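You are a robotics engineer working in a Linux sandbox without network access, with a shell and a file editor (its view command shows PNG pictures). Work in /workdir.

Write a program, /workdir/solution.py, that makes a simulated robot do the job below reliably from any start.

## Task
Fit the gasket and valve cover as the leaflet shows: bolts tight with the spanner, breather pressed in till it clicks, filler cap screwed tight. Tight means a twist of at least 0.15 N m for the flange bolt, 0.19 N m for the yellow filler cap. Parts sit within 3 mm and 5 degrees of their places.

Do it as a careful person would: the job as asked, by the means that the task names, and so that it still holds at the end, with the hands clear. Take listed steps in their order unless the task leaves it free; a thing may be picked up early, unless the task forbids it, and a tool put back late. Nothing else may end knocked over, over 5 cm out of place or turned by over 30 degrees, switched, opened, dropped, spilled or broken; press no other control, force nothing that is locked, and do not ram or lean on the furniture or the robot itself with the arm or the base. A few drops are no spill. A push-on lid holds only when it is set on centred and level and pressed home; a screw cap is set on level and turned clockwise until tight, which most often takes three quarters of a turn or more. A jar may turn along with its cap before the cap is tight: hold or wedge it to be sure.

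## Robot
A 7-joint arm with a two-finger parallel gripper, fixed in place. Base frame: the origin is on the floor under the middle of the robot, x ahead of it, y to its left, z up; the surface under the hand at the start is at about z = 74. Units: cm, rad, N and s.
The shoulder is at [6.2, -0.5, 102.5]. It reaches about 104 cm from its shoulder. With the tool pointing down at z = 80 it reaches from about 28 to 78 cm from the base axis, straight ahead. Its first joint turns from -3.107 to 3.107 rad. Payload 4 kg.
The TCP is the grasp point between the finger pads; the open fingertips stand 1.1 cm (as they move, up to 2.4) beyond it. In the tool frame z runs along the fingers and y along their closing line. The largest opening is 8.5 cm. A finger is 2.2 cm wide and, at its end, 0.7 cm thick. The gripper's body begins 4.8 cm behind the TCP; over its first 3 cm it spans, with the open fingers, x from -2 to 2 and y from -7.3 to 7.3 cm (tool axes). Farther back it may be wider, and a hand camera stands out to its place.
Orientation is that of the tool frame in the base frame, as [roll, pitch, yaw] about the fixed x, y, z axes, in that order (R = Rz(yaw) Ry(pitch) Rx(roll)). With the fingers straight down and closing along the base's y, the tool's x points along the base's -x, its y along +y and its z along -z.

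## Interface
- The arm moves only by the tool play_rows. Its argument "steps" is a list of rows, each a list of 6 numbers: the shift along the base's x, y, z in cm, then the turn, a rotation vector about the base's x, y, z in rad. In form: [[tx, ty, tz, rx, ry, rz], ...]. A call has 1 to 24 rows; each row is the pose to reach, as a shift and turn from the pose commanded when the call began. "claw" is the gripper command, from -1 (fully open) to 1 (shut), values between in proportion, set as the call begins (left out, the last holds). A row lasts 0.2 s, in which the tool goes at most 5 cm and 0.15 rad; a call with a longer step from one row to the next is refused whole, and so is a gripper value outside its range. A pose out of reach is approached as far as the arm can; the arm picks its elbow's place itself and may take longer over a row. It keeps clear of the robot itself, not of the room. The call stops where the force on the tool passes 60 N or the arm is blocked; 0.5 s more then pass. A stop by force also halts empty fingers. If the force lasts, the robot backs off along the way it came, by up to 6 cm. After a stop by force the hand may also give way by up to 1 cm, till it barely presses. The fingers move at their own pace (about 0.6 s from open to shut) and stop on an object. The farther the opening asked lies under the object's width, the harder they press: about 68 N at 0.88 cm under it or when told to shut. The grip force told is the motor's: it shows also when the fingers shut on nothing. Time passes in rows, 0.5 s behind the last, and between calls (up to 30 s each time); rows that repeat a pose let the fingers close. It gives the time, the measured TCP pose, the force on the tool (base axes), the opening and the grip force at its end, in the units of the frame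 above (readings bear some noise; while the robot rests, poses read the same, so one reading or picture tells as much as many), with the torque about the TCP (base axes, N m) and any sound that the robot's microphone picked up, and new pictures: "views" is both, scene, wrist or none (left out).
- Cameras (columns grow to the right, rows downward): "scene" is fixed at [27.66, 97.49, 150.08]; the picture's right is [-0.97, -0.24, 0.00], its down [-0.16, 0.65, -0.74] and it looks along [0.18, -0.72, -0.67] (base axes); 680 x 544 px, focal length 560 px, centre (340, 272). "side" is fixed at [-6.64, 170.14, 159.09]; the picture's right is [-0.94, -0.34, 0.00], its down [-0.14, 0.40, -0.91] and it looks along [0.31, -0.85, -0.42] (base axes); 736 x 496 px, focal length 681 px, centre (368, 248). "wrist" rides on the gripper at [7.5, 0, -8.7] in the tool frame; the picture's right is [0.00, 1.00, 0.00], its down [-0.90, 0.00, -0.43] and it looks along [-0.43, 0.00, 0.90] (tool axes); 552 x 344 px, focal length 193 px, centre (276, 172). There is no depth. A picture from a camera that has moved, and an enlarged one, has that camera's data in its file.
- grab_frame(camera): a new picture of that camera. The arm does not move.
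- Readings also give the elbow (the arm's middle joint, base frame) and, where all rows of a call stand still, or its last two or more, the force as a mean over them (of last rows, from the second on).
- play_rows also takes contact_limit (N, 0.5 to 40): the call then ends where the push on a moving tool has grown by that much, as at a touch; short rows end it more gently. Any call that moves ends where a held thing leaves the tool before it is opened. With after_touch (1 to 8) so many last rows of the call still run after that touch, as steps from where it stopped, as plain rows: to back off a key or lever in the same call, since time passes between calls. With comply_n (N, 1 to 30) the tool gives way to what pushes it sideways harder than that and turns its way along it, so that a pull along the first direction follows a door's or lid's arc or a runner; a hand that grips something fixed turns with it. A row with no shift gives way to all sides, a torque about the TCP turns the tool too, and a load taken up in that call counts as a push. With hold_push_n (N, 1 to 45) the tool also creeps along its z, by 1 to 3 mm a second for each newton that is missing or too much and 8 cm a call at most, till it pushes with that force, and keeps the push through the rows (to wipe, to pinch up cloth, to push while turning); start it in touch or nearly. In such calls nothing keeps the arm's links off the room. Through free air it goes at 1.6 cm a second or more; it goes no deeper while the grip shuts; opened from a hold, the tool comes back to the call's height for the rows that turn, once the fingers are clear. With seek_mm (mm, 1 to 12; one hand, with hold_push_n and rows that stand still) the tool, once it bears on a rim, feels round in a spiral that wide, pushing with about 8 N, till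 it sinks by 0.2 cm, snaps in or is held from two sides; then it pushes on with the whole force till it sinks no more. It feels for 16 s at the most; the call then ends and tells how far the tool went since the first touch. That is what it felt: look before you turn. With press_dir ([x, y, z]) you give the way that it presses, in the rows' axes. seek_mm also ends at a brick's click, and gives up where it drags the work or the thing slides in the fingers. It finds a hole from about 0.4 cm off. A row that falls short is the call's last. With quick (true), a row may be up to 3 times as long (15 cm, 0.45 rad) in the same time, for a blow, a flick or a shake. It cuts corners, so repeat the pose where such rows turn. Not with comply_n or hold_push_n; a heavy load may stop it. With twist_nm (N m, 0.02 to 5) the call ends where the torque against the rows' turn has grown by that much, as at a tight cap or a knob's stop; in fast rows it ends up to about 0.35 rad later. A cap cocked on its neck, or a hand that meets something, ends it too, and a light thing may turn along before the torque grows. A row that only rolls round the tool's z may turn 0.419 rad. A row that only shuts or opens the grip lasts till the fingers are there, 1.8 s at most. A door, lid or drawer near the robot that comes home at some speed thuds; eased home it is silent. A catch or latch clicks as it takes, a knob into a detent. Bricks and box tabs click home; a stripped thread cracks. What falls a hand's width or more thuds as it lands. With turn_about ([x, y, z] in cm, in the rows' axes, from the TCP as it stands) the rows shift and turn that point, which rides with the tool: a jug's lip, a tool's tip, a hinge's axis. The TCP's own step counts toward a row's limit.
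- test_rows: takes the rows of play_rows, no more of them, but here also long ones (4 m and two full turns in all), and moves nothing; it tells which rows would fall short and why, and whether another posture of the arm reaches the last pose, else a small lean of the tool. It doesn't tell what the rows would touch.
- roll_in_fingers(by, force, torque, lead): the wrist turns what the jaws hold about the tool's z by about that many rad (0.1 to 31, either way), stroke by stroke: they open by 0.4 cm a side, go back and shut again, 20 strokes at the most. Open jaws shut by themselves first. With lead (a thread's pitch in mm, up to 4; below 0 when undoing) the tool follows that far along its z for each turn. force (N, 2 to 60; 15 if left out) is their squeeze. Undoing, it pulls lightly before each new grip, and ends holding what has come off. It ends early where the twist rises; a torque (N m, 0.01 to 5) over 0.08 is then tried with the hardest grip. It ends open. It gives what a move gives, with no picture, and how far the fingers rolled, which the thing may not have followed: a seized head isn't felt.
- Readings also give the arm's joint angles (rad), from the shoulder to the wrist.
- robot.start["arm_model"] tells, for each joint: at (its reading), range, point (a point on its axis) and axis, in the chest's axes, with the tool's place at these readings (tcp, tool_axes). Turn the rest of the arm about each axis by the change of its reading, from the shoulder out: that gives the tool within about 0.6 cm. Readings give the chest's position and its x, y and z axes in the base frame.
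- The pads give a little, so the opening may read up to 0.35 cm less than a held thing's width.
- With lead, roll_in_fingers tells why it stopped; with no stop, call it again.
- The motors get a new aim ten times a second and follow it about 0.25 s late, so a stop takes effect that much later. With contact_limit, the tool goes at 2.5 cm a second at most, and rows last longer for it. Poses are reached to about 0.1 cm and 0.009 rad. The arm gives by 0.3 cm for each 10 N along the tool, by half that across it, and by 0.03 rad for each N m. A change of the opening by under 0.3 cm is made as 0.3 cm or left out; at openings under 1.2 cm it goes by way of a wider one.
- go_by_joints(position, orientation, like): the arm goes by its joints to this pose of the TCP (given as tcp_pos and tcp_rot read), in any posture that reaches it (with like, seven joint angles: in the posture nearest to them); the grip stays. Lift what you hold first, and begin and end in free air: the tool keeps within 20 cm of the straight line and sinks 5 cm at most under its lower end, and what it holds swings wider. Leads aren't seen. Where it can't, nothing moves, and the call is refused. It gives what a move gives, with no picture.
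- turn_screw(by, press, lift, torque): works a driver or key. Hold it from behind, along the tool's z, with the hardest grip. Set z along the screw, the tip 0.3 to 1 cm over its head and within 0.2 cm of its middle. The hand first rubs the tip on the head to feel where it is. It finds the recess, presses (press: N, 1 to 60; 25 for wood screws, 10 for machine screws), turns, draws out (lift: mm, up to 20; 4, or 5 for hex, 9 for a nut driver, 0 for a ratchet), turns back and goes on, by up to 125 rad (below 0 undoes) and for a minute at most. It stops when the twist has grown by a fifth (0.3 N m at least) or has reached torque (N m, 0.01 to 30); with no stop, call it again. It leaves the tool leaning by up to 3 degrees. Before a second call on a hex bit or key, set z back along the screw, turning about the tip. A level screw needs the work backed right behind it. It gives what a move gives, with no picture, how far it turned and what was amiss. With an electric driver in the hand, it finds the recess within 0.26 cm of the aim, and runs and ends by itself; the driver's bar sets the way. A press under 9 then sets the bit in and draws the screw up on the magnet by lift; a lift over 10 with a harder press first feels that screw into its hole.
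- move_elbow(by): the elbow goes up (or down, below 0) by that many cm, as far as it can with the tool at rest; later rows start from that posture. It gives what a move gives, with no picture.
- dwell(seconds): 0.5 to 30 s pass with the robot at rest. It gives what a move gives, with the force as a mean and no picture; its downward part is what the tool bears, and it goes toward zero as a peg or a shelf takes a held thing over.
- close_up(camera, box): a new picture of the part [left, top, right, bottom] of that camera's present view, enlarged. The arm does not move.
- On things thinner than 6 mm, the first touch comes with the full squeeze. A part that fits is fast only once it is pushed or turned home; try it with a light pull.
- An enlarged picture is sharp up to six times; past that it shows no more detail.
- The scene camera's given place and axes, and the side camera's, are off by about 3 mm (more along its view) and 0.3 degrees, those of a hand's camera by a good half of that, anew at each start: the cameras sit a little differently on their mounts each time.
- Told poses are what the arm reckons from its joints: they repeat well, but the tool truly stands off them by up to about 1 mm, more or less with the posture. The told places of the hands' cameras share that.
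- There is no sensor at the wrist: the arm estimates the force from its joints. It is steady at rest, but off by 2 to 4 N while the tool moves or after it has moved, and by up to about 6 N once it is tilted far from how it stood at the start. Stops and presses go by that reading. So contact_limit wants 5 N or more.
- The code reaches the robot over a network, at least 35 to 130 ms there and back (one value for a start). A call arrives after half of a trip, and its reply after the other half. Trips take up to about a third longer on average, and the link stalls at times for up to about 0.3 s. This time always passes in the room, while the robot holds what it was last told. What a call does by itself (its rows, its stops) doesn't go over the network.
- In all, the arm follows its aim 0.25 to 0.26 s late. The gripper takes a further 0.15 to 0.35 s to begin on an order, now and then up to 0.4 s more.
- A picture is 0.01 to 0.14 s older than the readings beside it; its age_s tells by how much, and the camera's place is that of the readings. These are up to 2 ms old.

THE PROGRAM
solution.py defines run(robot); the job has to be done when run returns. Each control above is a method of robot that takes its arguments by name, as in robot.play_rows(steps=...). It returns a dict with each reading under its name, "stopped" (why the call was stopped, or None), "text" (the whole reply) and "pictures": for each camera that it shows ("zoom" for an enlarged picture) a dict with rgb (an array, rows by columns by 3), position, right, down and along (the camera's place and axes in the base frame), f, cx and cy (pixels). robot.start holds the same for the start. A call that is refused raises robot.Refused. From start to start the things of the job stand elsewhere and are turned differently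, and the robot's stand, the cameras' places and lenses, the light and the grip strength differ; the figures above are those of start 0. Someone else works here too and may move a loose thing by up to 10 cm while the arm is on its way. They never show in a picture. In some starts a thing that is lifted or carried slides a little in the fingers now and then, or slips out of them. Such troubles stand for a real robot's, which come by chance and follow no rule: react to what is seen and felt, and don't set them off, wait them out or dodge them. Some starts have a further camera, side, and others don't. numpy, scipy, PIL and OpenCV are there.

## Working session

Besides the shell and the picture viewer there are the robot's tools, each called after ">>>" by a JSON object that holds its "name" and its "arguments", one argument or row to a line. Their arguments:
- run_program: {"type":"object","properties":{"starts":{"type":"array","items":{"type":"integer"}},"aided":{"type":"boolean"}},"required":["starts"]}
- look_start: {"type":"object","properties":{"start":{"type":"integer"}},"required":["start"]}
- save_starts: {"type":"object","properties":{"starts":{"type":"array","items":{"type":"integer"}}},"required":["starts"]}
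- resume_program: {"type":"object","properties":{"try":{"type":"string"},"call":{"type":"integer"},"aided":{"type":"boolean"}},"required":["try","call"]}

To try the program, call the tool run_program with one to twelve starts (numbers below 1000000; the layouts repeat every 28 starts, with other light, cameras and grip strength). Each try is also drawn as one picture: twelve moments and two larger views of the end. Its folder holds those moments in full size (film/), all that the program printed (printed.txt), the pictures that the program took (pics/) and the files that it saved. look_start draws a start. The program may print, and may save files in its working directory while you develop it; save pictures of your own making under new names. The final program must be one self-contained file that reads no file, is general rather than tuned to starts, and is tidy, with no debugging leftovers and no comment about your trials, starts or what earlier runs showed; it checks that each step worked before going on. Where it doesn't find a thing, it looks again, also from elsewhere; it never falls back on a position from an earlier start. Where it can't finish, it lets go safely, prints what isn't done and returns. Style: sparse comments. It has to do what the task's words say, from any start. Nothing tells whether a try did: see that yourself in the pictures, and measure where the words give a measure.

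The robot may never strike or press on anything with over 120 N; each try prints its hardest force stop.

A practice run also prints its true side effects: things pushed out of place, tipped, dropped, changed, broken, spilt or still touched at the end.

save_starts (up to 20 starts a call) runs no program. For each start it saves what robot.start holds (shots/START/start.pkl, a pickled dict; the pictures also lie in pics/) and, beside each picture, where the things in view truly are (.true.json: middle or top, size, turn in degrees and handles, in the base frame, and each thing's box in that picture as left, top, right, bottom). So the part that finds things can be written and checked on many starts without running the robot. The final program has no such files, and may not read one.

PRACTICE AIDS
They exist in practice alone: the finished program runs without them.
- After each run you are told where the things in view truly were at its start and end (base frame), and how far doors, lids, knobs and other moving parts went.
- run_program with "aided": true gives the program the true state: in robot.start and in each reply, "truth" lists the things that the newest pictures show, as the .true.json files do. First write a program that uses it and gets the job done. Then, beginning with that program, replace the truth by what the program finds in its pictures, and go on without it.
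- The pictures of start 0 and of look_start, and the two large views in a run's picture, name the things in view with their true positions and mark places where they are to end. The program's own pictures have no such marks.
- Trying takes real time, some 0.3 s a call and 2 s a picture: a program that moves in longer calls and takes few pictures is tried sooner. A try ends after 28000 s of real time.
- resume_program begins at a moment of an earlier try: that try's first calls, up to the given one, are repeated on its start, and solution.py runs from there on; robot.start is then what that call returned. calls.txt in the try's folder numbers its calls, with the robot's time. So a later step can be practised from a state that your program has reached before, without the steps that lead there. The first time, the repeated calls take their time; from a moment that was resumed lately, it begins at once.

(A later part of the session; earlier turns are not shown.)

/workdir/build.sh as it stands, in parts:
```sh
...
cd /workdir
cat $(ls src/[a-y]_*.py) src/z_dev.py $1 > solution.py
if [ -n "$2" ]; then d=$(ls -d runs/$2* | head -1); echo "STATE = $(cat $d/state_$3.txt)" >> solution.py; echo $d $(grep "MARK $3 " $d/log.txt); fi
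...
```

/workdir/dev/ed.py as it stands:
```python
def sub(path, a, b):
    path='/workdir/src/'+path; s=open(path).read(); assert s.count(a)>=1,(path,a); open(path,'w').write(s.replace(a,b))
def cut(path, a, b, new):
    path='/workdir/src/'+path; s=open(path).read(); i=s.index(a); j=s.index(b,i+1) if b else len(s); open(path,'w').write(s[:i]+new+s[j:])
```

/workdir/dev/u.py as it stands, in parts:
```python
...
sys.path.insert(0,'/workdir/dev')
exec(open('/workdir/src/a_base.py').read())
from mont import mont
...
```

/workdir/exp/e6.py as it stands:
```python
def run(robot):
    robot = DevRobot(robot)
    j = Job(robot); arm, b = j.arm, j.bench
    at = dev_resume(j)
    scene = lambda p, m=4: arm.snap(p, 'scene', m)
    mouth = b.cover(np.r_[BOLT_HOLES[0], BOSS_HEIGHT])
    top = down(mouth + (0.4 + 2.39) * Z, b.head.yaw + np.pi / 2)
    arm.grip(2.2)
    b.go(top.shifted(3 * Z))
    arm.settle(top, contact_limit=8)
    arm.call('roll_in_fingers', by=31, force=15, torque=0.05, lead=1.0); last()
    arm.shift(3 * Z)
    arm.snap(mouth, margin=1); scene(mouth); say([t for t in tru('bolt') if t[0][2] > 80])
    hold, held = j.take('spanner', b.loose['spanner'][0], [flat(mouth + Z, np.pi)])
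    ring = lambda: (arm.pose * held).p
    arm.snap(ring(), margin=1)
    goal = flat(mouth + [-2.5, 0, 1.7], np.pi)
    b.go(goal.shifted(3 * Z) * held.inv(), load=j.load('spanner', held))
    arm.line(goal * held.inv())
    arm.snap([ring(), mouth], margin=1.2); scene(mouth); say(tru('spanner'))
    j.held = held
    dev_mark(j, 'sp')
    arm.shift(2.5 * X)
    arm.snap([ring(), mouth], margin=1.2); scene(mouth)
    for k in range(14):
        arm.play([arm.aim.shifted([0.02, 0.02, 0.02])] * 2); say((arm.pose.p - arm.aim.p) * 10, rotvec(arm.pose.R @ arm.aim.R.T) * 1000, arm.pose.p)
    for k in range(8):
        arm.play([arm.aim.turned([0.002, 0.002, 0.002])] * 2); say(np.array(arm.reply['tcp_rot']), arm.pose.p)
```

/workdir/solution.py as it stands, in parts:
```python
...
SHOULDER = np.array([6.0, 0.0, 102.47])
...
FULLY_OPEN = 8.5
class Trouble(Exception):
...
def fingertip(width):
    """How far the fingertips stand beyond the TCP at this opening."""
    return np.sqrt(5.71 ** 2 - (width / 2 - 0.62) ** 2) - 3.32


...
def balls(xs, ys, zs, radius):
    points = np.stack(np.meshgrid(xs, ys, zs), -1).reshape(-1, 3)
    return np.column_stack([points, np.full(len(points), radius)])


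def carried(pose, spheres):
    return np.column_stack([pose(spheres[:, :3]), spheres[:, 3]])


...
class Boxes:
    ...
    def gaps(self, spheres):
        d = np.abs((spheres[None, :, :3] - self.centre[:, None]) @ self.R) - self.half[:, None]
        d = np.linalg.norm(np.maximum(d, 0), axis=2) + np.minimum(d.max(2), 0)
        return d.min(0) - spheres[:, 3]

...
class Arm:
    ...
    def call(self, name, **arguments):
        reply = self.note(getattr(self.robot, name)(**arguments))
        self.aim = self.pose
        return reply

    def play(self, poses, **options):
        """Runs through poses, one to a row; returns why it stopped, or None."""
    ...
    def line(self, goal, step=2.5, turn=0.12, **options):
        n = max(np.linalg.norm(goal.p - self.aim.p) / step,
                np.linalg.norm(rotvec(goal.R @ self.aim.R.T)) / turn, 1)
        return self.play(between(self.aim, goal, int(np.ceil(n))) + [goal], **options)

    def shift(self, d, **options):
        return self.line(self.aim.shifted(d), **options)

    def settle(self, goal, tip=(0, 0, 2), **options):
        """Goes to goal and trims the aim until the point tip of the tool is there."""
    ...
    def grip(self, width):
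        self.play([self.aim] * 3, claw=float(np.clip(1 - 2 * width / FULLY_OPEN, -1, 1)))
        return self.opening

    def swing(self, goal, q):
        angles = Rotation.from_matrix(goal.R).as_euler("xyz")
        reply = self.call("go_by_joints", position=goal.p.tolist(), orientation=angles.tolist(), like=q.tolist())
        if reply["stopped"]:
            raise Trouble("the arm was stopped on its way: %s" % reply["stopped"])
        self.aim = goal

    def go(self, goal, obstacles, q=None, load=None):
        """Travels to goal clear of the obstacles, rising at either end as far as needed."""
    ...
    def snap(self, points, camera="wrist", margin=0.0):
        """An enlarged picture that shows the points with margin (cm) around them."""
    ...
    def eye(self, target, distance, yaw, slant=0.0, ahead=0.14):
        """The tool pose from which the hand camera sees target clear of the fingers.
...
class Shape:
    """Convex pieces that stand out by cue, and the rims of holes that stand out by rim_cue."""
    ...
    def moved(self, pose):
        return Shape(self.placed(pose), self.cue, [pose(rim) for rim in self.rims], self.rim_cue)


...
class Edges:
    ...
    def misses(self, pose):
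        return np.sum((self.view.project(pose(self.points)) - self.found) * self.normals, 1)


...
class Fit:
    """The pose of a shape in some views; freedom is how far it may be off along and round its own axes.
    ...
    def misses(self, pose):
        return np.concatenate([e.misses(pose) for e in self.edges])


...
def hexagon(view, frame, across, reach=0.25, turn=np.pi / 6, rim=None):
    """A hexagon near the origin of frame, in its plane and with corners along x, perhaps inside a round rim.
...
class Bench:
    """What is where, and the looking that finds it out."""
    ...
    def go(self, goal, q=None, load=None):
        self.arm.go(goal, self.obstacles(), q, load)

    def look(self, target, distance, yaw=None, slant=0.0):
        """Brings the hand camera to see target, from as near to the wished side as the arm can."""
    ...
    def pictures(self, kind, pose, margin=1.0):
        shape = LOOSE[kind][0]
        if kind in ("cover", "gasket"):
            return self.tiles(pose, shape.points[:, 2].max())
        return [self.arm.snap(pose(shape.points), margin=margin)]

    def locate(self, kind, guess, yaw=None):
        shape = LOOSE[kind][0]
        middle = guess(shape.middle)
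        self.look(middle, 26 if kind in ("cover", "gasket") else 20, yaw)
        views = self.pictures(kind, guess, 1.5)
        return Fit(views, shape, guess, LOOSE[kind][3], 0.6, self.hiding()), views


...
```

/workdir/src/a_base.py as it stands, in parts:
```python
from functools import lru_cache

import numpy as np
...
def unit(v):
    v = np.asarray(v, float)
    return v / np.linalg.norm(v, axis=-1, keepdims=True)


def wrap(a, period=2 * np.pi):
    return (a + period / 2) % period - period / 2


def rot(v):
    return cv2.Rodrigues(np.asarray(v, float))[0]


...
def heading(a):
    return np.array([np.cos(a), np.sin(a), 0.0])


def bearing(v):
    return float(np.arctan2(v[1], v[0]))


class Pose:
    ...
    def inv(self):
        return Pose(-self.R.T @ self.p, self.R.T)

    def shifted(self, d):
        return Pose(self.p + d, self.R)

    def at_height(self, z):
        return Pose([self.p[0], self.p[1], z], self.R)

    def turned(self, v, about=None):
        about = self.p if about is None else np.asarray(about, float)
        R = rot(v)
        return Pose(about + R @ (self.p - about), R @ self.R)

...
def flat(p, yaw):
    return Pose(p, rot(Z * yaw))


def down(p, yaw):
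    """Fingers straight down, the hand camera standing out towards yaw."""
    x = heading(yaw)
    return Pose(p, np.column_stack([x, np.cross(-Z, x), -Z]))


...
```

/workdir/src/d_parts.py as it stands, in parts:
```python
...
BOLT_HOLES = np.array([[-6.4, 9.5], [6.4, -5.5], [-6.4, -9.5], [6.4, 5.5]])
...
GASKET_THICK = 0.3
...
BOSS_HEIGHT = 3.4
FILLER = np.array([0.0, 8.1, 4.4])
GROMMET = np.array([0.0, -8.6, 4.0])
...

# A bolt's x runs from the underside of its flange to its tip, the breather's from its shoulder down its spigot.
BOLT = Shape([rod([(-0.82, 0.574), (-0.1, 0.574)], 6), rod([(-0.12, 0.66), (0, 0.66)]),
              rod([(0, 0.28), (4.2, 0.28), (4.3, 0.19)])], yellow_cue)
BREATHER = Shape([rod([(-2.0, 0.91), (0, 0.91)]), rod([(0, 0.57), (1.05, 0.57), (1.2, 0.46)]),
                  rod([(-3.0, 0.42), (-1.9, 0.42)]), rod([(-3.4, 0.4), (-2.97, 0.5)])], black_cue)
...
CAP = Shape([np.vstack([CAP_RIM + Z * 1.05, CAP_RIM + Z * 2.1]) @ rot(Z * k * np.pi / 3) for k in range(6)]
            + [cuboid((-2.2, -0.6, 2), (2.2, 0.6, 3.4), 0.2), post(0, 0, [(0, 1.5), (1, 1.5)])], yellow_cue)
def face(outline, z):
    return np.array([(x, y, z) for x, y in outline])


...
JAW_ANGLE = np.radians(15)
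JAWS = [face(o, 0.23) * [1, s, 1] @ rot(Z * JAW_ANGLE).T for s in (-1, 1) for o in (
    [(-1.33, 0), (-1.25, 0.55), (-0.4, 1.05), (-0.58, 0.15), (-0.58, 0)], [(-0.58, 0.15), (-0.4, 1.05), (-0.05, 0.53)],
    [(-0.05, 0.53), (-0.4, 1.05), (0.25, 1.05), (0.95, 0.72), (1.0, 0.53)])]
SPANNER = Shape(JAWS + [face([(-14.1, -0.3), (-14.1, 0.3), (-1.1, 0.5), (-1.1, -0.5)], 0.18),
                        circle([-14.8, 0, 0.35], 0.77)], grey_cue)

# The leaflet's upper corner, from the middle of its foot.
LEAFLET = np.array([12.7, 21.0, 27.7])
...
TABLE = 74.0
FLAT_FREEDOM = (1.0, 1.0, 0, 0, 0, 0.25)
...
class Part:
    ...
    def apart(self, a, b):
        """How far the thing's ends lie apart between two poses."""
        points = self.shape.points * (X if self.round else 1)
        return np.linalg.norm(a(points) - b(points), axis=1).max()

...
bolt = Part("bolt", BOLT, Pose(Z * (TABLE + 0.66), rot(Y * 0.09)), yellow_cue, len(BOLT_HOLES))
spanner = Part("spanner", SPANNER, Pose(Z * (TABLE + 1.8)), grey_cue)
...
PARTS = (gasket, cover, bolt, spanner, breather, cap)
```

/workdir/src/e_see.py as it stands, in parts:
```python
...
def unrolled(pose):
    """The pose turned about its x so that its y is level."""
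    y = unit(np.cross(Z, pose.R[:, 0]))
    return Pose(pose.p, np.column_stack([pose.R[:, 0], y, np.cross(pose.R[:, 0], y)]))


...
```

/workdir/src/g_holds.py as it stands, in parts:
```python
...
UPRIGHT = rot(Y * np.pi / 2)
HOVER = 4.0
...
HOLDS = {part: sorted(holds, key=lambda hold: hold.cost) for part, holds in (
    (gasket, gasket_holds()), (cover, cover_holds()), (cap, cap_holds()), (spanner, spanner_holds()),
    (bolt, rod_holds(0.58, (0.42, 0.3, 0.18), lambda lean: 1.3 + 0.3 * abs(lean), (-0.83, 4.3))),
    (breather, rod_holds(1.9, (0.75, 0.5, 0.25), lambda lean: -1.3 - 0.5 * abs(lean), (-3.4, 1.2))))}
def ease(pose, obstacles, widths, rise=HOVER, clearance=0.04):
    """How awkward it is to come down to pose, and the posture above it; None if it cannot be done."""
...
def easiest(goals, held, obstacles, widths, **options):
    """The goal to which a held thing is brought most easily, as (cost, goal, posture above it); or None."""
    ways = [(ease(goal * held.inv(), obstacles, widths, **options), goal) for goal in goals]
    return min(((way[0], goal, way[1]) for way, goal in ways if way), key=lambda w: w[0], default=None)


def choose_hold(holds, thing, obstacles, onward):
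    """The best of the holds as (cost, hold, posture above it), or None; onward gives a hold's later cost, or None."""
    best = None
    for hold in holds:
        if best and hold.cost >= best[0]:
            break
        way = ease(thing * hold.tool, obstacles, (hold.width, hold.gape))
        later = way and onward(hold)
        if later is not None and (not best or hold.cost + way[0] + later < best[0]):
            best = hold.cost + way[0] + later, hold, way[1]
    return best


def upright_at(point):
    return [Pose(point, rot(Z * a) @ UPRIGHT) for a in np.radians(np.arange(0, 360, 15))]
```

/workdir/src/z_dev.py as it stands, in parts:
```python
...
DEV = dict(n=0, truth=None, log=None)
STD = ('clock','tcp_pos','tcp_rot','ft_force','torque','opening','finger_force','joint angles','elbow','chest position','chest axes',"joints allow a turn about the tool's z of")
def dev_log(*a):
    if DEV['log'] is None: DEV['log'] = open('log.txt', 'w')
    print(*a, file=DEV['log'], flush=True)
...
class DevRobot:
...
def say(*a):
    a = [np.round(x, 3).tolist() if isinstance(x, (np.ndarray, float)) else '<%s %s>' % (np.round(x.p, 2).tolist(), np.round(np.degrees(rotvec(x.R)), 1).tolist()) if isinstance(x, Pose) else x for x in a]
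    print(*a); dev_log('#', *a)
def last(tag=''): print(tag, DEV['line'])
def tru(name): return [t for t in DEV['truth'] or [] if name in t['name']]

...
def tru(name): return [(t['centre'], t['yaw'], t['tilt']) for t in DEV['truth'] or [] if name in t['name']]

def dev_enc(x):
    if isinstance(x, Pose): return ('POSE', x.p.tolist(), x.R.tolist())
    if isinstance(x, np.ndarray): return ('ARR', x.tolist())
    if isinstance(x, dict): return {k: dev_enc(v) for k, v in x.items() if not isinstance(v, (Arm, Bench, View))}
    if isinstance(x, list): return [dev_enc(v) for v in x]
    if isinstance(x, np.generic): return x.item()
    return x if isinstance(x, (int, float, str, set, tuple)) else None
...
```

```bash
cd /workdir && rm src/h_job.py && cat > src/h_hand.py <<'E'


# ---------------------------------------------------------------- taking and setting down

def cloud(points, spacing, radius, margin=0.0):
    """Spheres that fill the box round points, widened by margin."""
    low, high = points.min(0) - margin * (X + Y), points.max(0) + margin * (X + Y)
    return balls(*[np.linspace(a, b, int(np.ceil((b - a) / spacing)) + 1) for a, b in zip(low, high)], radius)


def towards(goals, room=1.4, **options):
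    """What it costs a hold to bring its part to one of the goals and to open there by room."""
    memo = {}

    def onward(hold, obstacles):
        key = tuple(np.round(hold.held(np.eye(3)).ravel(), 1))
        if key not in memo:
            way = easiest(goals, hold.held, obstacles, (hold.width, min(hold.width + room, FULLY_OPEN)), **options)
            memo[key] = way and way[0]
        return memo[key]

    return onward


class Hand:
    def __init__(self, arm, bench):
        self.arm, self.bench = arm, bench
        self.part = self.hold = self.held = self.seen = self.origin = None

    @property
    def thing(self):
        return self.arm.pose * self.held

    def take(self, part, onward):
        """Picks up a part in a hold that onward accepts, first moving it to a better place if need be."""
        bench = self.bench
        direct = [hold for hold in HOLDS[part] if hold.direct]

        def effort(thing):
            for penalty, holds, later in ((0, direct, onward), (50, HOLDS[part], lambda *_: 0)):
                choice = choose_hold(holds, thing, bench.obstacles(thing), later)
                if choice:
                    return penalty + choice[0]
            return np.inf

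        thing = min(bench.loose[part], key=effort, default=None)
        for _ in range(4):
            thing = bench.locate(part, thing)
            choice = choose_hold(direct, thing, bench.obstacles(thing), onward)
            if choice:
                return self.grasp(part, thing, *choice[1:])
            thing = self.move_aside(part, thing, lambda place, obstacles: choose_hold(direct[:12], place, obstacles, onward))
        raise Trouble("the %s cannot be taken as it is needed" % part.name)

    def free_places(self, part, thing, obstacles):
        top, middle = self.bench.top, part.shape.middle * (X + Y)
        lying = part.rest.shifted(Z * (TABLE - part.rest(part.shape.points)[:, 2].min()) - middle)
        footprint = cloud(lying(part.shape.points) * (X + Y) + Z * (TABLE + 0.4), 1.0, 0.3, 1.2 if part.large else 3.5)
        spots = [top([x, y, -TABLE]) for x in range(-16, 9, 3) for y in range(-50, 51, 3)]
        spots.sort(key=lambda p: np.linalg.norm((p - thing.p)[:2]) + 2 * abs(np.linalg.norm((p - SHOULDER)[:2]) - 54))
        for p in spots:
            if obstacles.gaps(np.r_[p + Z * (TABLE + 7.1), 7.0][None]) > 0:
                for yaw in np.arange(12) * np.pi / 6:
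                    if obstacles.gaps(carried(flat(p, yaw), footprint)).min() > 0:
                        yield flat(p, yaw) * lying

    def move_aside(self, part, thing, suits):
        obstacles = self.bench.obstacles(thing)
        places = list(islice((p for p in self.free_places(part, thing, obstacles) if suits(p, obstacles)), 24))
        choice = choose_hold(HOLDS[part], thing, obstacles, towards(places))
        say('aside', part.name, len(places), bool(choice))  # DEV
        if not choice:
            dev_mark(DEV['job'], 'stuck')  # DEV
            raise Trouble("the %s cannot be reached" % part.name)
        self.grasp(part, thing, *choice[1:])
        return self.put_down(places)

    def grasp(self, part, thing, hold, q):
        arm, bench = self.arm, self.bench
        arm.grip(hold.gape)
        bench.go((thing * hold.tool).shifted(HOVER * Z), q)
        fit = Fit(bench.pictures(part, thing), part.shape, thing, part.freedom, 0.4)
        now = unrolled(fit.pose) if part.round else fit.pose
        say('grasp', part.name, HOLDS[part].index(hold), hold.cost, hold.gape, 'hover', thing.inv() * now, fit.quality)  # DEV
        if fit.quality < 0.3 or part.apart(now, thing) > (0.8 if part.large else 0.4):
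            raise Trouble("the %s is no longer where it was" % part.name)
        goal = now * hold.tool
        arm.settle(goal, contact_limit=10)
        if np.linalg.norm(arm.pose.p - goal.p) < 0.25:
            arm.grip(hold.width - 0.35 if part is gasket else 0)
        if abs(arm.opening - hold.width) > 0.3:
            last()  # DEV
            arm.grip(hold.gape)
            arm.shift(HOVER * Z)
            raise Trouble("the %s was not gripped" % part.name)
        bench.loose[part].remove(thing)
        self.part, self.hold, self.origin = part, hold, now
        self.held = hold.held.shifted(arm.pose.inv()(goal.p) * (X + Z))
        if hold.direct and not part.large:
            self.seen = self.sighted(self.held * now.inv() * fit.pose)[0]
        arm.shift(HOVER * Z, step=0.8, contact_limit=25)
        self.check()

    def check(self):
        if abs(self.arm.opening - self.hold.width) > 0.35:
            part, self.part = self.part, None
            self.bench.loose[part].append(flat(self.thing.p * (X + Y), self.origin.yaw) * part.rest)
            raise Trouble("the %s slipped out of the fingers" % part.name)

    def sighted(self, guess):
        """The held part in the tool's frame as the hand camera sees it, and how far that looks from guess."""
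        arm, part = self.arm, self.part
        pivot = Pose(Z * (fingertip(arm.opening) - 0.5))
        if part.round:
            pivot = guess * Pose(X * guess.inv()(pivot.p))
        freedom = (0.6, 0.04, 0.4, 0.4 if part is bolt else 0.02, 0.15, 0.02)
        shape = (JAW_END if part is spanner else part.shape).moved(pivot.inv() * guess)
        views = (self.bench.pictures(part, arm.pose * guess) if part.large
                 else [arm.snap((arm.pose * pivot)(shape.points), margin=0.8)])
        fit = Fit(views, shape, arm.pose * pivot, freedom, 0.5)
        change = max(np.abs(e.misses(fit.pose) - e.misses(arm.pose * pivot)).max(initial=0) / e.scale for e in fit.edges)
        say('sighted', part.name, (arm.pose * pivot).inv() * fit.pose, fit.quality, change, 'prior', dev_err(part, self.thing, arm.pose))  # DEV
        return arm.pose.inv() * fit.pose * pivot.inv() * guess, change

    def watch(self):
        """Follows any slide of the part in the fingers."""
        self.check()
        if self.part.large:
            self.held = self.sighted(self.held)[0]
        elif self.hold.direct:
            seen, change = self.sighted(self.seen)
            if change > 0.08:
                self.held, self.seen = seen * self.seen.inv() * self.held, seen
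                say('SLID', dev_err(self.part, self.thing, self.arm.pose))  # DEV

    def carry(self, goals, room=1.4, rise=HOVER):
        """Brings the part over the goal that is easiest to reach, and returns that goal."""
        widths = (self.hold.width, min(self.hold.width + room, FULLY_OPEN))
        way = easiest(goals, self.hold.held, self.bench.obstacles(), widths, rise=rise)
        if not way:
            raise Trouble("the %s cannot be brought to its place" % self.part.name)
        _, goal, q = way
        load = carried(self.held, cloud(self.part.shape.points, 3.0, 0.1))
        try:
            self.bench.go((goal * self.hold.held.inv()).shifted(rise * Z), q, load)
        finally:
            self.check()
        self.watch()
        return goal

    def steer(self, goal, point=(0, 0, 0)):
        """Brings the part to goal, most exactly at its point."""
        stop = self.arm.settle(goal * self.held.inv(), self.held(point), contact_limit=10)
        self.check()
        return stop

    def lower(self, goal, force, beyond=0.4):
        """Lowers the part until it bears on something; returns how far above goal that is."""
        for _ in range(2):
            before = self.thing.p[2] - goal.p[2]
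            self.arm.shift(-(before + beyond) * Z, step=0.15, contact_limit=force)
            self.check()
            left = self.thing.p[2] - goal.p[2]
            if left < 0.3:
                break
        return left

    def release(self, width, away=HOVER * Z):
        """Lets go and draws back; returns where the part was left."""
        part, thing, self.part = self.part, self.thing, None
        self.bench.loose[part].append(thing)
        self.arm.grip(min(width, FULLY_OPEN))
        self.arm.shift(away, step=0.8, contact_limit=25)
        return thing

    def put_down(self, places):
        goal = self.carry(places)
        self.steer(goal.shifted(0.7 * Z))
        self.lower(goal, 8, beyond=0.15)
        return self.release(self.hold.width + 1.4)

    def let_go(self):
        """Gets clear after a mishap, putting back whatever is still held."""
        arm = self.arm
        if self.part is None and arm.reply["finger_force"] > 5:
            arm.grip(min(arm.opening + 1.2, FULLY_OPEN))
        arm.shift(3 * Z, contact_limit=25)
        if self.part:
            try:
                self.put_down([self.origin])
            except Trouble:
                if self.part:
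                    self.lower(self.origin, 8)
                    self.release(self.hold.width + 1.4)
E
cat > src/i_job.py <<'E'


# ---------------------------------------------------------------- the job

BOLT_TWIST, CAP_TWIST = 0.6, 0.6
BOLT_TIP = np.array([4.3, 0, 0])
THREAD = 0.55
HEX_TOP, HEX_ACROSS = 0.83, 0.98
JAW_HEIGHT = HEX_TOP - 0.26
STANDOFF = 2.0
SWEEP = np.radians(np.arange(0, 81, 10))


class Job:
    def __init__(self, robot):
        self.arm = Arm(robot)
        self.bench = Bench(self.arm)
        self.hand = Hand(self.arm, self.bench)
        self.spanner_rest = None

    @property
    def mouths(self):
        return self.bench.fitted[cover][0](np.column_stack([BOLT_HOLES, np.full(len(BOLT_HOLES), BOSS_HEIGHT)]))

    def fix(self, part, thing, seat):
        self.bench.loose[part].remove(thing)
        self.bench.fitted[part].append(seat)

    def inspect(self, part, thing, seat, allowed):
        """Checks that the gasket or the cover lies on its seat."""
        bench = self.bench
        bench.look(bench.head.p, 27, bench.head.yaw)
        fit = Fit(bench.pictures(part, seat), part.shape, seat, (0.5, 0.5, 0.3, 0.05, 0.05, 0.03), 0.5)
        level = Fit([e.view for e in fit.edges[::len(fit.edges) // 2]], part.shape, flat(fit.pose.p, fit.pose.yaw).at_height(seat.p[2]), FLAT_FREEDOM, 0.2)
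        say('laid', part.name, seat.inv() * fit.pose, fit.quality, seat.inv() * level.pose, level.quality, dev_err(part, level.pose), tru(part.name))  # DEV
        if level.quality < 0.4 or part.apart(level.pose, seat) > allowed or part.apart(fit.pose, level.pose) > 0.5:
            bench.loose[part] = [fit.pose]
            raise Trouble("the %s does not lie on its seat" % part.name)
        self.fix(part, thing, level.pose)

    def lay_gasket(self):
        hand, seat = self.hand, self.bench.head
        hand.take(gasket, towards([seat.shifted(Z)]))
        hand.carry([seat.shifted(Z)])
        goal = seat * Pose(0.7 * Z, rot(np.cross(seat.inv()(self.arm.pose.p) * X, Z) * 0.013))
        hand.steer(goal.shifted(Z))
        hand.lower(goal, 6)
        self.inspect(gasket, hand.release(2.0), seat, 0.25)

    def lay_cover(self):
        hand, seat = self.hand, self.bench.head.shifted(GASKET_THICK * Z)
        hand.take(cover, towards([seat]))
        hand.carry([seat])
        hand.steer(seat.shifted(Z))
        say('lower', hand.lower(seat, 10))
        self.inspect(cover, hand.release(hand.hold.gape), seat, 0.25)

    def stand_over(self, point, yaws, widths, skip, rise):
        """Brings the open fingers over point, as upright as the arm can; returns the pose with their tips on it."""
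        arm, obstacles = self.arm, self.bench.obstacles(skip)
        back = np.cross(heading(bearing(point - SHOULDER)), Z)
        for lean in np.arange(0, 0.3, 0.02):
            poses = [down(point + Z * fingertip(widths[0]), yaw).turned(back * lean, point) for yaw in yaws]
            way = easiest(poses, Pose(), obstacles, widths, rise=rise)
            if way:
                say('over', lean, way[2])  # DEV
                arm.grip(widths[1])
                self.bench.go(way[1].shifted(rise * Z), way[2])
                return way[1]
        raise Trouble("the hand cannot get over a part")

    def insert_bolt(self, k):
        arm, bench, hand, mouth = self.arm, self.bench, self.hand, self.mouths[k]
        goals = upright_at(mouth + 3.0 * Z)
        hand.take(bolt, towards(goals, 2.0))
        goal = hand.carry(goals, 2.0, 3.0)
        arm.snap([mouth, mouth + 6 * Z], 'scene', 2)  # DEV
        hand.steer(goal.shifted(1.6 * Z), BOLT_TIP)
        say('aim', dev_err(bolt, hand.thing), (hand.thing(BOLT_TIP) - mouth))  # DEV
        if hand.lower(goal, 6, beyond=0) > 0.5:
            say('SEEK', hand.thing(BOLT_TIP) - mouth)  # DEV
            arm.play([arm.aim] * 3, hold_push_n=8, seek_mm=5, press_dir=[0, 0, -1])
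            last()  # DEV
            if hand.thing.p[2] - goal.p[2] > 1.0 or np.linalg.norm((hand.thing.p - mouth)[:2]) > 0.7:
                raise Trouble("the bolt did not go into its hole")
        backwards = -unit(arm.pose.R[:, 2] * (X + Y))
        arm.grip(2.6)
        thing = hand.release(2.6, 3 * backwards + Z)
        standing = Pose(mouth + THREAD * Z, goal.R)
        fit = Fit([arm.snap(mouth + 1.5 * Z, margin=2.5)], BOLT_HEAD, standing, (0.3, 0.05, 0.05, 0.4, 0, 0), 0.4)
        say('stands', standing.inv() * fit.pose, fit.quality, dev_err(bolt, standing))  # DEV
        if fit.quality < 0.4:
            raise Trouble("the bolt does not stand in its hole")
        self.fix(bolt, thing, standing)

    def run_down(self, k):
        """Turns a bolt in with a light grip, only as far as it runs freely."""
        arm, bolts, mouth = self.arm, self.bench.fitted[bolt], self.mouths[k]
        pose = self.stand_over(bolts[k].p + 0.3 * Z, np.arange(8) * np.pi / 4, (HEX_ACROSS, 2.2), bolts[k], 2.0)
        if arm.settle(pose, contact_limit=10):
            raise Trouble("the fingers did not get round the bolt's head")
        for _ in range(4):
            stop = arm.call("roll_in_fingers", by=31, force=7, torque=0.04, lead=1.0)
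            last(); say(dev_err(bolt, Pose(mouth, UPRIGHT)))  # DEV
            if stop or arm.reply["fingers rolled"] < 12:
                break
        arm.shift(2 * Z, contact_limit=25)
        bolts[k] = Pose(mouth, bolts[k].R)

    def swing_of(self, k, held, obstacles):
        """The easiest stretch through which the spanner can turn a bolt, as (cost, yaw at its end); or None."""
        centre = self.mouths[k] + JAW_HEIGHT * Z
        shaft = balls(np.arange(-17.5, -2, 0.8), [-0.8, 0, 0.8], [0.2], 0.45)
        ways = []
        for yaw in np.arange(36) * SWEEP[1]:
            jaws = flat(centre, yaw)
            drawn = jaws.shifted(-STANDOFF * heading(yaw + JAW_ANGLE))
            free = obstacles.gaps(carried(jaws, shaft)).min() > 0 and ease(jaws * held.inv(), obstacles, (1.0,), 2.0, 0.3)
            ways.append(ease(drawn * held.inv(), obstacles, (1.0,), 2.0, 0.3) if free else None)
        swings = [((ways * 2)[i:i + len(SWEEP)], i * SWEEP[1]) for i in range(len(ways))]
        return min(((max(way[0] for way in swing), yaw) for swing, yaw in swings
                    if all(swing) and np.abs(np.diff([way[1] for way in swing], axis=0)).max() < 1.2), default=None)

    def take_spanner(self, k):
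        def onward(hold, obstacles):
            swings = [self.swing_of(n, hold.held, obstacles) for n in range(k, bolt.count)]
            return swings[0] and np.mean([swing[0] if swing else 20 for swing in swings])

        self.hand.take(spanner, onward)
        self.spanner_rest = self.spanner_rest or self.hand.origin

    def return_spanner(self):
        hand = self.hand
        if hand.part is None:
            hand.take(spanner, towards([self.spanner_rest]))
        thing = self.bench.locate(spanner, hand.put_down([self.spanner_rest]))
        if spanner.apart(thing, self.spanner_rest) > 3:
            raise Trouble("the spanner is not back on its rest")

    def twist(self, centre):
        return self.arm.torque[2] + np.cross(self.arm.pose.p - centre, self.arm.force)[2] / 100

    def tighten(self, k):
        arm, hand = self.arm, self.hand
        if hand.part and not self.swing_of(k, hand.hold.held, self.bench.obstacles()):
            self.return_spanner()
        if not hand.part:
            self.take_spanner(k)
        centre = self.mouths[k] + JAW_HEIGHT * Z
        end = self.swing_of(k, hand.hold.held, self.bench.obstacles())[1]

        def jaws(yaw, off):
            return flat(centre - off * heading(yaw + JAW_ANGLE), yaw)

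        def circle_to(a, b):
            arm.play([jaws(yaw, STANDOFF) * hand.held.inv() for yaw in np.r_[np.linspace(a, b, 16), b]])

        yaw = end + SWEEP[-1] - np.pi / 6
        hand.carry([jaws(yaw, STANDOFF)], 0.0, 2.0)
        hand.steer(jaws(yaw, STANDOFF))
        for _ in range(12):
            view = arm.snap([hand.thing.p, centre], margin=1.4)
            head, size, clarity = hexagon(view, flat(centre + (HEX_TOP - JAW_HEIGHT) * Z, 0), HEX_ACROSS)
            say('hex', head.p - self.mouths[k], head.yaw, size, clarity, 'spanner', dev_err(spanner, hand.thing))  # DEV
            centre = head.at_height(centre[2]).p
            start = end + SWEEP[-1] - (end + SWEEP[-1] + JAW_ANGLE - head.yaw) % (np.pi / 3)
            circle_to(yaw, start)
            yaw, twists = start, []
            hand.steer(jaws(yaw, 1.7))
            arm.line(jaws(yaw, 0.1) * hand.held.inv(), step=0.2, contact_limit=10)
            engaged = np.linalg.norm(hand.thing.p - centre) < 0.4
            while engaged and yaw > end + 0.05 and min(twists[-2:] + [0][len(twists):]) < BOLT_TWIST:
                yaw -= np.radians(5)
                arm.play([jaws(yaw, 0.1) * hand.held.inv()] * 3, twist_nm=0.8)
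                twists.append(self.twist(centre))
            say('stroke', engaged, np.degrees([start, end]), np.round(twists, 2))  # DEV
            arm.line(jaws(yaw, STANDOFF) * hand.held.inv(), step=0.4)
            hand.watch()
            if len(twists) > 1 and min(twists[-2:]) >= BOLT_TWIST:
                arm.shift(2 * Z)
                return
        raise Trouble("a bolt did not come tight")

    def press_breather(self):
        arm, hand = self.arm, self.hand
        goals = upright_at(self.bench.fitted[cover][0](GROMMET))
        hand.take(breather, towards(goals))
        goal = hand.carry(goals, rise=3.0)
        arm.snap([goal.p, goal.p + 6 * Z], 'scene', 2)  # DEV
        hand.steer(goal.shifted(1.6 * Z), 1.2 * X)
        say('aim', dev_err(breather, hand.thing))  # DEV
        arm.heard = ""
        say(hand.lower(goal, 6))
        start = arm.force[2]
        for _ in range(18):
            if "snap" in arm.heard or arm.force[2] - start > 48 or arm.play([arm.aim.shifted(-0.15 * Z)] * 3):
                break
        say('pressed', arm.heard, arm.force[2] - start, hand.thing.p - goal.p, tru('breather'))  # DEV
        arm.shift(Z * 0.012 * max(arm.force[2] - start, 0), step=0.2)
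        thing = hand.release(hand.hold.width + 1.4, Z - 3 * unit(arm.pose.R[:, 2] * (X + Y)))
        if "snap" not in arm.heard:
            raise Trouble("the breather did not click in")
        self.fix(breather, thing, goal)

    def set_cap(self):
        hand = self.hand
        goals = [flat(self.bench.fitted[cover][0](FILLER - 0.2 * Z), yaw) for yaw in np.arange(12) * np.pi / 6]
        hand.take(cap, towards(goals, rise=2.0))
        goal = hand.carry(goals, rise=2.0)
        hand.steer(goal.shifted(0.7 * Z))
        say('aim', dev_err(cap, hand.thing), hand.lower(goal, 6))
        self.fix(cap, hand.release(hand.hold.width + 1.4, 2.8 * Z), goal)

    def screw_cap(self):
        arm, thing = self.arm, self.bench.fitted[cap][0]
        pose = self.stand_over(thing.p + 2.35 * Z, (thing.yaw, thing.yaw + np.pi), (1.2, 3.2), thing, 1.8)
        fit = Fit(self.bench.pictures(cap, thing), CAP, thing, FLAT_FREEDOM, 0.4)
        say('cap', thing.inv() * fit.pose, fit.quality, tru('cap'))  # DEV
        arm.settle(pose, contact_limit=10)
        for _ in range(6):
            arm.grip(0)
            arm.play([arm.aim.turned(-Z * a, thing.p) for a in np.linspace(0, np.pi, 24)], hold_push_n=6, twist_nm=0.5)
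            last(); say(tru('cap'))  # DEV
            if arm.reply["stopped"]:
                twists = []
                while len(twists) < 8 and max(twists, default=0) < CAP_TWIST:
                    arm.play([arm.aim.turned(-Z * 0.02, thing.p)] * 3)
                    twists.append(self.twist(thing.p))
                say(np.round(twists, 2))  # DEV
                if twists[-1] >= CAP_TWIST:
                    arm.play([arm.pose] * 2)
                    arm.grip(3.2)
                    arm.shift(2.2 * Z)
                    return
            arm.grip(5.6)
            pose = pose.turned(pose.R[:, 2] * -wrap(arm.pose.yaw - pose.yaw)).at_height(arm.pose.p[2])
            turns = [pose.turned(-pose.R[:, 2] * a) for a in np.linspace(0, np.pi, 23)]
            arm.play(turns + turns[-1:])
        raise Trouble("the filler cap did not come tight")

    def stand_clear(self):
        self.bench.look(self.bench.top([-10, 0, 0]), 42, self.bench.head.yaw)

    def steps(self):
        bolts = range(bolt.count)
        return ([("find the cylinder head", self.bench.find_head), ("find the parts", self.bench.survey),
                 ("lay the gasket", self.lay_gasket), ("lay the cover", self.lay_cover)]
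                + [("%s bolt %d" % (name, k + 1), partial(step, k)) for k in bolts
                   for name, step in (("insert", self.insert_bolt), ("run down", self.run_down))]
                + [("tighten bolt %d" % (k + 1), partial(self.tighten, k)) for k in bolts]
                + [("put the spanner back", self.return_spanner), ("press the breather in", self.press_breather),
                   ("set the filler cap on", self.set_cap), ("screw the filler cap tight", self.screw_cap)])

    def attempt(self, name, step, tries=3):
        for _ in range(tries):
            try:
                step()
                return True
            except (Trouble, self.arm.robot.Refused) as trouble:
                print("%s: %s" % (name, trouble))
                dev_trouble(name, trouble)  # DEV
                self.hand.let_go()
        return False


def run(robot):
    robot = DevRobot(robot)  # DEV
    job = Job(robot)
    steps = job.steps()
    steps = dev_steps(job, steps)  # DEV
    while steps and job.attempt(*steps[0]):
        del steps[0]
    if job.bench.head:
        job.attempt("stand clear", job.stand_clear)
    print("Not done: " + ", ".join(name for name, _ in steps) if steps else "Done.")
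    dev_end(steps)  # DEV
E
python3 - <<'E'
exec(open('/workdir/dev/ed.py').read())
sub('a_base.py','from functools import lru_cache\n','from functools import lru_cache, partial\nfrom itertools import islice\n')
sub('g_holds.py','later = way and onward(hold)','later = way and onward(hold, obstacles)')
sub('d_parts.py','BREATHER = Shape(','BOLT_HEAD = Shape(BOLT.pieces[:2], yellow_cue)\nBREATHER = Shape(')
sub('d_parts.py','''0.77)], grey_cue)
''','''0.77)], grey_cue)
JAW_END = Shape(JAWS + [face([(-4.8, -0.44), (-4.8, 0.44), (-1.1, 0.5), (-1.1, -0.5)], 0.18)], any_edge)
''')
sub('z_dev.py',"    print(*a); dev_log('#', *a)","    dev_log('#', *a)")
sub('z_dev.py',"def last(tag=''): print(tag, DEV['line'])","def last(tag=''): dev_log('#', DEV['line'])")
sub('z_dev.py',"np.round(x, 3).tolist() if","np.round(x, 2).tolist() if")
cut('z_dev.py','def dev_enc(x):',None,'''def dev_err(part, pose, frame=None):
    c = pose(part.shape.middle * ([1, 0, 0] if part is spanner else 1)); T = tru(part.name)
    if not T: return part.name[:3] + '?'
    t = min(T, key=lambda t: np.linalg.norm(t[0] - c)); d = np.array(t[0]) - c
    if frame: d = d @ frame.R
    return '%s(%d,%d,%d;%d)' % (part.name[:3], *np.round(d * 10), t[2])
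def dev_enc(x):
    if isinstance(x, Pose): return ('POSE', x.p.tolist(), x.R.tolist())
    if isinstance(x, Part): return ('PART', PARTS.index(x))
    if isinstance(x, Hold): return [('HOLD', i, HOLDS[p].index(x)) for i, p in enumerate(PARTS) if x in HOLDS[p]][0]
    if isinstance(x, np.ndarray): return ('ARR', x.tolist())
    if isinstance(x, dict): return {dev_enc(k): dev_enc(v) for k, v in x.items() if not isinstance(v, (Arm, Bench, View, Hand))}
    if isinstance(x, list): return [dev_enc(v) for v in x]
    if isinstance(x, np.generic): return x.item()
    return x if isinstance(x, (int, float, str, set, tuple)) else None
def dev_dec(x):
    if isinstance(x, tuple) and x and x[0] == 'POSE': return Pose(x[1], x[2])
    if isinstance(x, tuple) and x and x[0] == 'PART': return PARTS[x[1]]
    if isinstance(x, tuple) and x and x[0] == 'HOLD': return HOLDS[PARTS[x[1]]][x[2]]
    if isinstance(x, tuple) and x and x[0] == 'ARR': return np.array(x[1])
    if isinstance(x, dict): return {dev_dec(k): dev_dec(v) for k, v in x.items()}
    if isinstance(x, list): return [dev_dec(v) for v in x]
    return x
def dev_mark(job, name):
    dev_log('MARK', name, job.arm.robot.n, DEV.get('name'), 'cpu %.0f' % time.process_time())
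    open('state_%s.txt' % name, 'w').write(repr(dev_enc(dict(step=DEV.get('step'), n=job.arm.robot.n, arm=dict(correction=job.arm.correction, gain=job.arm.gain, aim=job.arm.aim), bench=vars(job.bench), hand=vars(job.hand), job=vars(job)))))
STATE = None
STOP = 99
def dev_steps(job, steps):
    DEV['job'], DEV['troubles'], first = job, [], 0
    if STATE:
        s = dev_dec(STATE); first = s['step']
        for o, k in ((job.arm, 'arm'), (job.bench, 'bench'), (job.hand, 'hand'), (job, 'job')): vars(o).update({a: b for a, b in s[k].items() if b is not None})
        job.arm.robot.n += s['n']
    def wrapped(i, name, step):
        def f():
            again = DEV.get('step') == i
            DEV['step'], DEV['name'], DEV['again'] = i, name, DEV['again'] + 'r' if again else ''
            dev_mark(job, str(i) + DEV['again']); step()
        return name, f
    return [wrapped(i, *s) for i, s in enumerate(steps)][first:STOP]
def dev_trouble(name, trouble):
    dev_log('# TROUBLE', name, trouble); DEV['troubles'].append('%d %s' % (DEV['step'], str(trouble)[:60]))
import builtins
def print(*a): dev_log('PRINT', *a)
def dev_end(steps):
    builtins.print('FAILED at ' + steps[0][0] if steps else 'DONE', '; '.join(DEV['troubles']))
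    dev_log('# END', 'FAILED at ' + steps[0][0] if steps else 'DONE')
''')
E
echo > exp/none.py; ./build.sh exp/none.py; python3 -m pyflakes solution.py 2>&1 | head
```

```text
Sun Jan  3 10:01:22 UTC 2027
python3.13: No module named pyflakes
```

>>> {"name": "run_program", "arguments": {
  "starts": [16,25,12],
  "aided": true
}}

```text
start 16: the program crashed; ended at 0 s after 0 calls; force stops 0; side effects: none; picture: runs/020_start16/film.png
truly, at the start (base frame, cm): cork gasket middle [56.0, -25.5, 75.5], turned -90.0 degrees; small valve cover middle [60.2, 42.3, 76.7], turned -88.0 degrees; flange bolt middle [44.9, 24.8, 74.5], turned -122.0 degrees; flange bolt middle [37.4, 20.5, 74.5], turned 66.0 degrees; flange bolt middle [43.9, 17.7, 74.5], turned 121.0 degrees; flange bolt middle [46.8, -9.4, 74.5], turned -175.0 degrees; breather valve middle [53.2, 24.4, 74.9], turned -135.0 degrees; yellow filler cap middle [38.2, 34.0, 75.7], turned -163.0 degrees; combination spanner middle [39.5, -22.0, 75.8], turned -90.0 degrees
truly, at the end (base frame, cm): cork gasket middle [56.0, -25.5, 75.5], turned -90.0 degrees; small valve cover middle [60.2, 42.3, 76.7], turned -88.0 degrees; flange bolt middle [44.9, 24.8, 74.5], turned -122.0 degrees; flange bolt middle [37.4, 20.5, 74.5], turned 66.0 degrees; flange bolt middle [43.9, 17.7, 74.5], turned 121.0 degrees; flange bolt middle [46.8, -9.4, 74.5], turned -175.0 degrees; breather valve middle [53.2, 24.4, 74.9], turned -135.0 degrees; yellow filler cap middle [38.2, 34.0, 75.7], turned -163.0 degrees; combination spanner middle [39.5, -22.0, 75.8], turned -90.0 degrees
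Traceback (most recent call last):
  File "solution.py", line 1651, in run
    while steps and job.attempt(*steps[0]):
                    ~~~~~~~~~~~^^^^^^^^^^^
  File "solution.py", line 1637, in attempt
    step()
    ~~~~^^
  File "solution.py", line 1747, in f
    dev_mark(job, str(i) + DEV['again']); step()
    ~~~~~~~~^^^^^^^^^^^^^^^^^^^^^^^^^^^^
  File "solution.py", line 1733, in dev_mark
    dev_log('MARK', name, job.arm.robot.n, DEV.get('name'), 'cpu %.0f' % time.process_time())
    ~~~~~~~^^^^^^^^^^^^^^^^^^^^^^^^^^^^^^^^^^^^^^^^^^^^^^^^^^^^^^^^^^^^^^^^^^^^^^^^^^^^^^^^^^
  File "solution.py", line 1665, in dev_log
    print(*a, file=DEV['log'], flush=True)
    ~~~~~^^^^^^^^^^^^^^^^^^^^^^^^^^^^^^^^^
TypeError: print() got an unexpected keyword argument 'file'

start 25: the program crashed; ended at 0 s after 0 calls; force stops 0; side effects: none; picture: runs/020_start25/film.png
truly, at the start (base frame, cm): cork gasket middle [61.0, -15.5, 75.5], turned -90.0 degrees; small valve cover middle [67.3, 44.2, 76.7], turned 79.0 degrees; flange bolt middle [50.2, 7.8, 74.5], turned 100.0 degrees; flange bolt middle [48.0, 13.3, 74.5], turned 178.0 degrees; flange bolt middle [40.6, 1.8, 74.5], turned -158.0 degrees; flange bolt middle [45.9, 27.7, 74.5], turned -143.0 degrees; breather valve middle [41.3, 42.8, 74.9], turned -21.0 degrees; yellow filler cap middle [49.4, 43.7, 75.7], turned 70.0 degrees; combination spanner middle [44.5, -12.0, 75.8], turned -90.0 degrees
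truly, at the end (base frame, cm): cork gasket middle [61.0, -15.5, 75.5], turned -90.0 degrees; small valve cover middle [67.3, 44.2, 76.7], turned 79.0 degrees; flange bolt middle [50.2, 7.8, 74.5], turned 100.0 degrees; flange bolt middle [48.0, 13.3, 74.5], turned 178.0 degrees; flange bolt middle [40.6, 1.8, 74.5], turned -158.0 degrees; flange bolt middle [45.9, 27.7, 74.5], turned -143.0 degrees; breather valve middle [41.3, 42.8, 74.9], turned -21.0 degrees; yellow filler cap middle [49.4, 43.7, 75.7], turned 70.0 degrees; combination spanner middle [44.5, -12.0, 75.8], turned -90.0 degrees
Traceback (most recent call last):
  File "solution.py", line 1651, in run
    while steps and job.attempt(*steps[0]):
                    ~~~~~~~~~~~^^^^^^^^^^^
  File "solution.py", line 1637, in attempt
    step()
    ~~~~^^
  File "solution.py", line 1747, in f
    dev_mark(job, str(i) + DEV['again']); step()
    ~~~~~~~~^^^^^^^^^^^^^^^^^^^^^^^^^^^^
  File "solution.py", line 1733, in dev_mark
    dev_log('MARK', name, job.arm.robot.n, DEV.get('name'), 'cpu %.0f' % time.process_time())
    ~~~~~~~^^^^^^^^^^^^^^^^^^^^^^^^^^^^^^^^^^^^^^^^^^^^^^^^^^^^^^^^^^^^^^^^^^^^^^^^^^^^^^^^^^
  File "solution.py", line 1665, in dev_log
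    print(*a, file=DEV['log'], flush=True)
    ~~~~~^^^^^^^^^^^^^^^^^^^^^^^^^^^^^^^^^
TypeError: print() got an unexpected keyword argument 'file'

start 12: the program crashed; ended at 0 s after 0 calls; force stops 0; side effects: none; picture: runs/020_start12/film.png
truly, at the start (base frame, cm): cork gasket middle [61.0, -15.5, 75.5], turned -90.0 degrees; small valve cover middle [62.6, 52.1, 76.7], turned -99.0 degrees; flange bolt middle [50.7, 13.1, 74.5], turned -162.0 degrees; flange bolt middle [52.0, 33.3, 74.5], turned -174.0 degrees; flange bolt middle [50.7, 4.8, 74.5], turned -19.0 degrees; flange bolt middle [49.3, -15.8, 74.5], turned -107.0 degrees; breather valve middle [39.5, 25.9, 74.9], turned 58.0 degrees; yellow filler cap middle [42.8, 54.8, 75.7], turned -13.0 degrees; combination spanner middle [44.5, -12.0, 75.8], turned -90.0 degrees
truly, at the end (base frame, cm): cork gasket middle [61.0, -15.5, 75.5], turned -90.0 degrees; small valve cover middle [62.6, 52.1, 76.7], turned -99.0 degrees; flange bolt middle [50.7, 13.1, 74.5], turned -162.0 degrees; flange bolt middle [52.0, 33.3, 74.5], turned -174.0 degrees; flange bolt middle [50.7, 4.8, 74.5], turned -19.0 degrees; flange bolt middle [49.3, -15.8, 74.5], turned -107.0 degrees; breather valve middle [39.5, 25.9, 74.9], turned 58.0 degrees; yellow filler cap middle [42.8, 54.8, 75.7], turned -13.0 degrees; combination spanner middle [44.5, -12.0, 75.8], turned -90.0 degrees
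Traceback (most recent call last):
  File "solution.py", line 1651, in run
    while steps and job.attempt(*steps[0]):
                    ~~~~~~~~~~~^^^^^^^^^^^
  File "solution.py", line 1637, in attempt
    step()
    ~~~~^^
  File "solution.py", line 1747, in f
    dev_mark(job, str(i) + DEV['again']); step()
    ~~~~~~~~^^^^^^^^^^^^^^^^^^^^^^^^^^^^
  File "solution.py", line 1733, in dev_mark
    dev_log('MARK', name, job.arm.robot.n, DEV.get('name'), 'cpu %.0f' % time.process_time())
    ~~~~~~~^^^^^^^^^^^^^^^^^^^^^^^^^^^^^^^^^^^^^^^^^^^^^^^^^^^^^^^^^^^^^^^^^^^^^^^^^^^^^^^^^^
  File "solution.py", line 1665, in dev_log
    print(*a, file=DEV['log'], flush=True)
    ~~~~~^^^^^^^^^^^^^^^^^^^^^^^^^^^^^^^^^
TypeError: print() got an unexpected keyword argument 'file'
```

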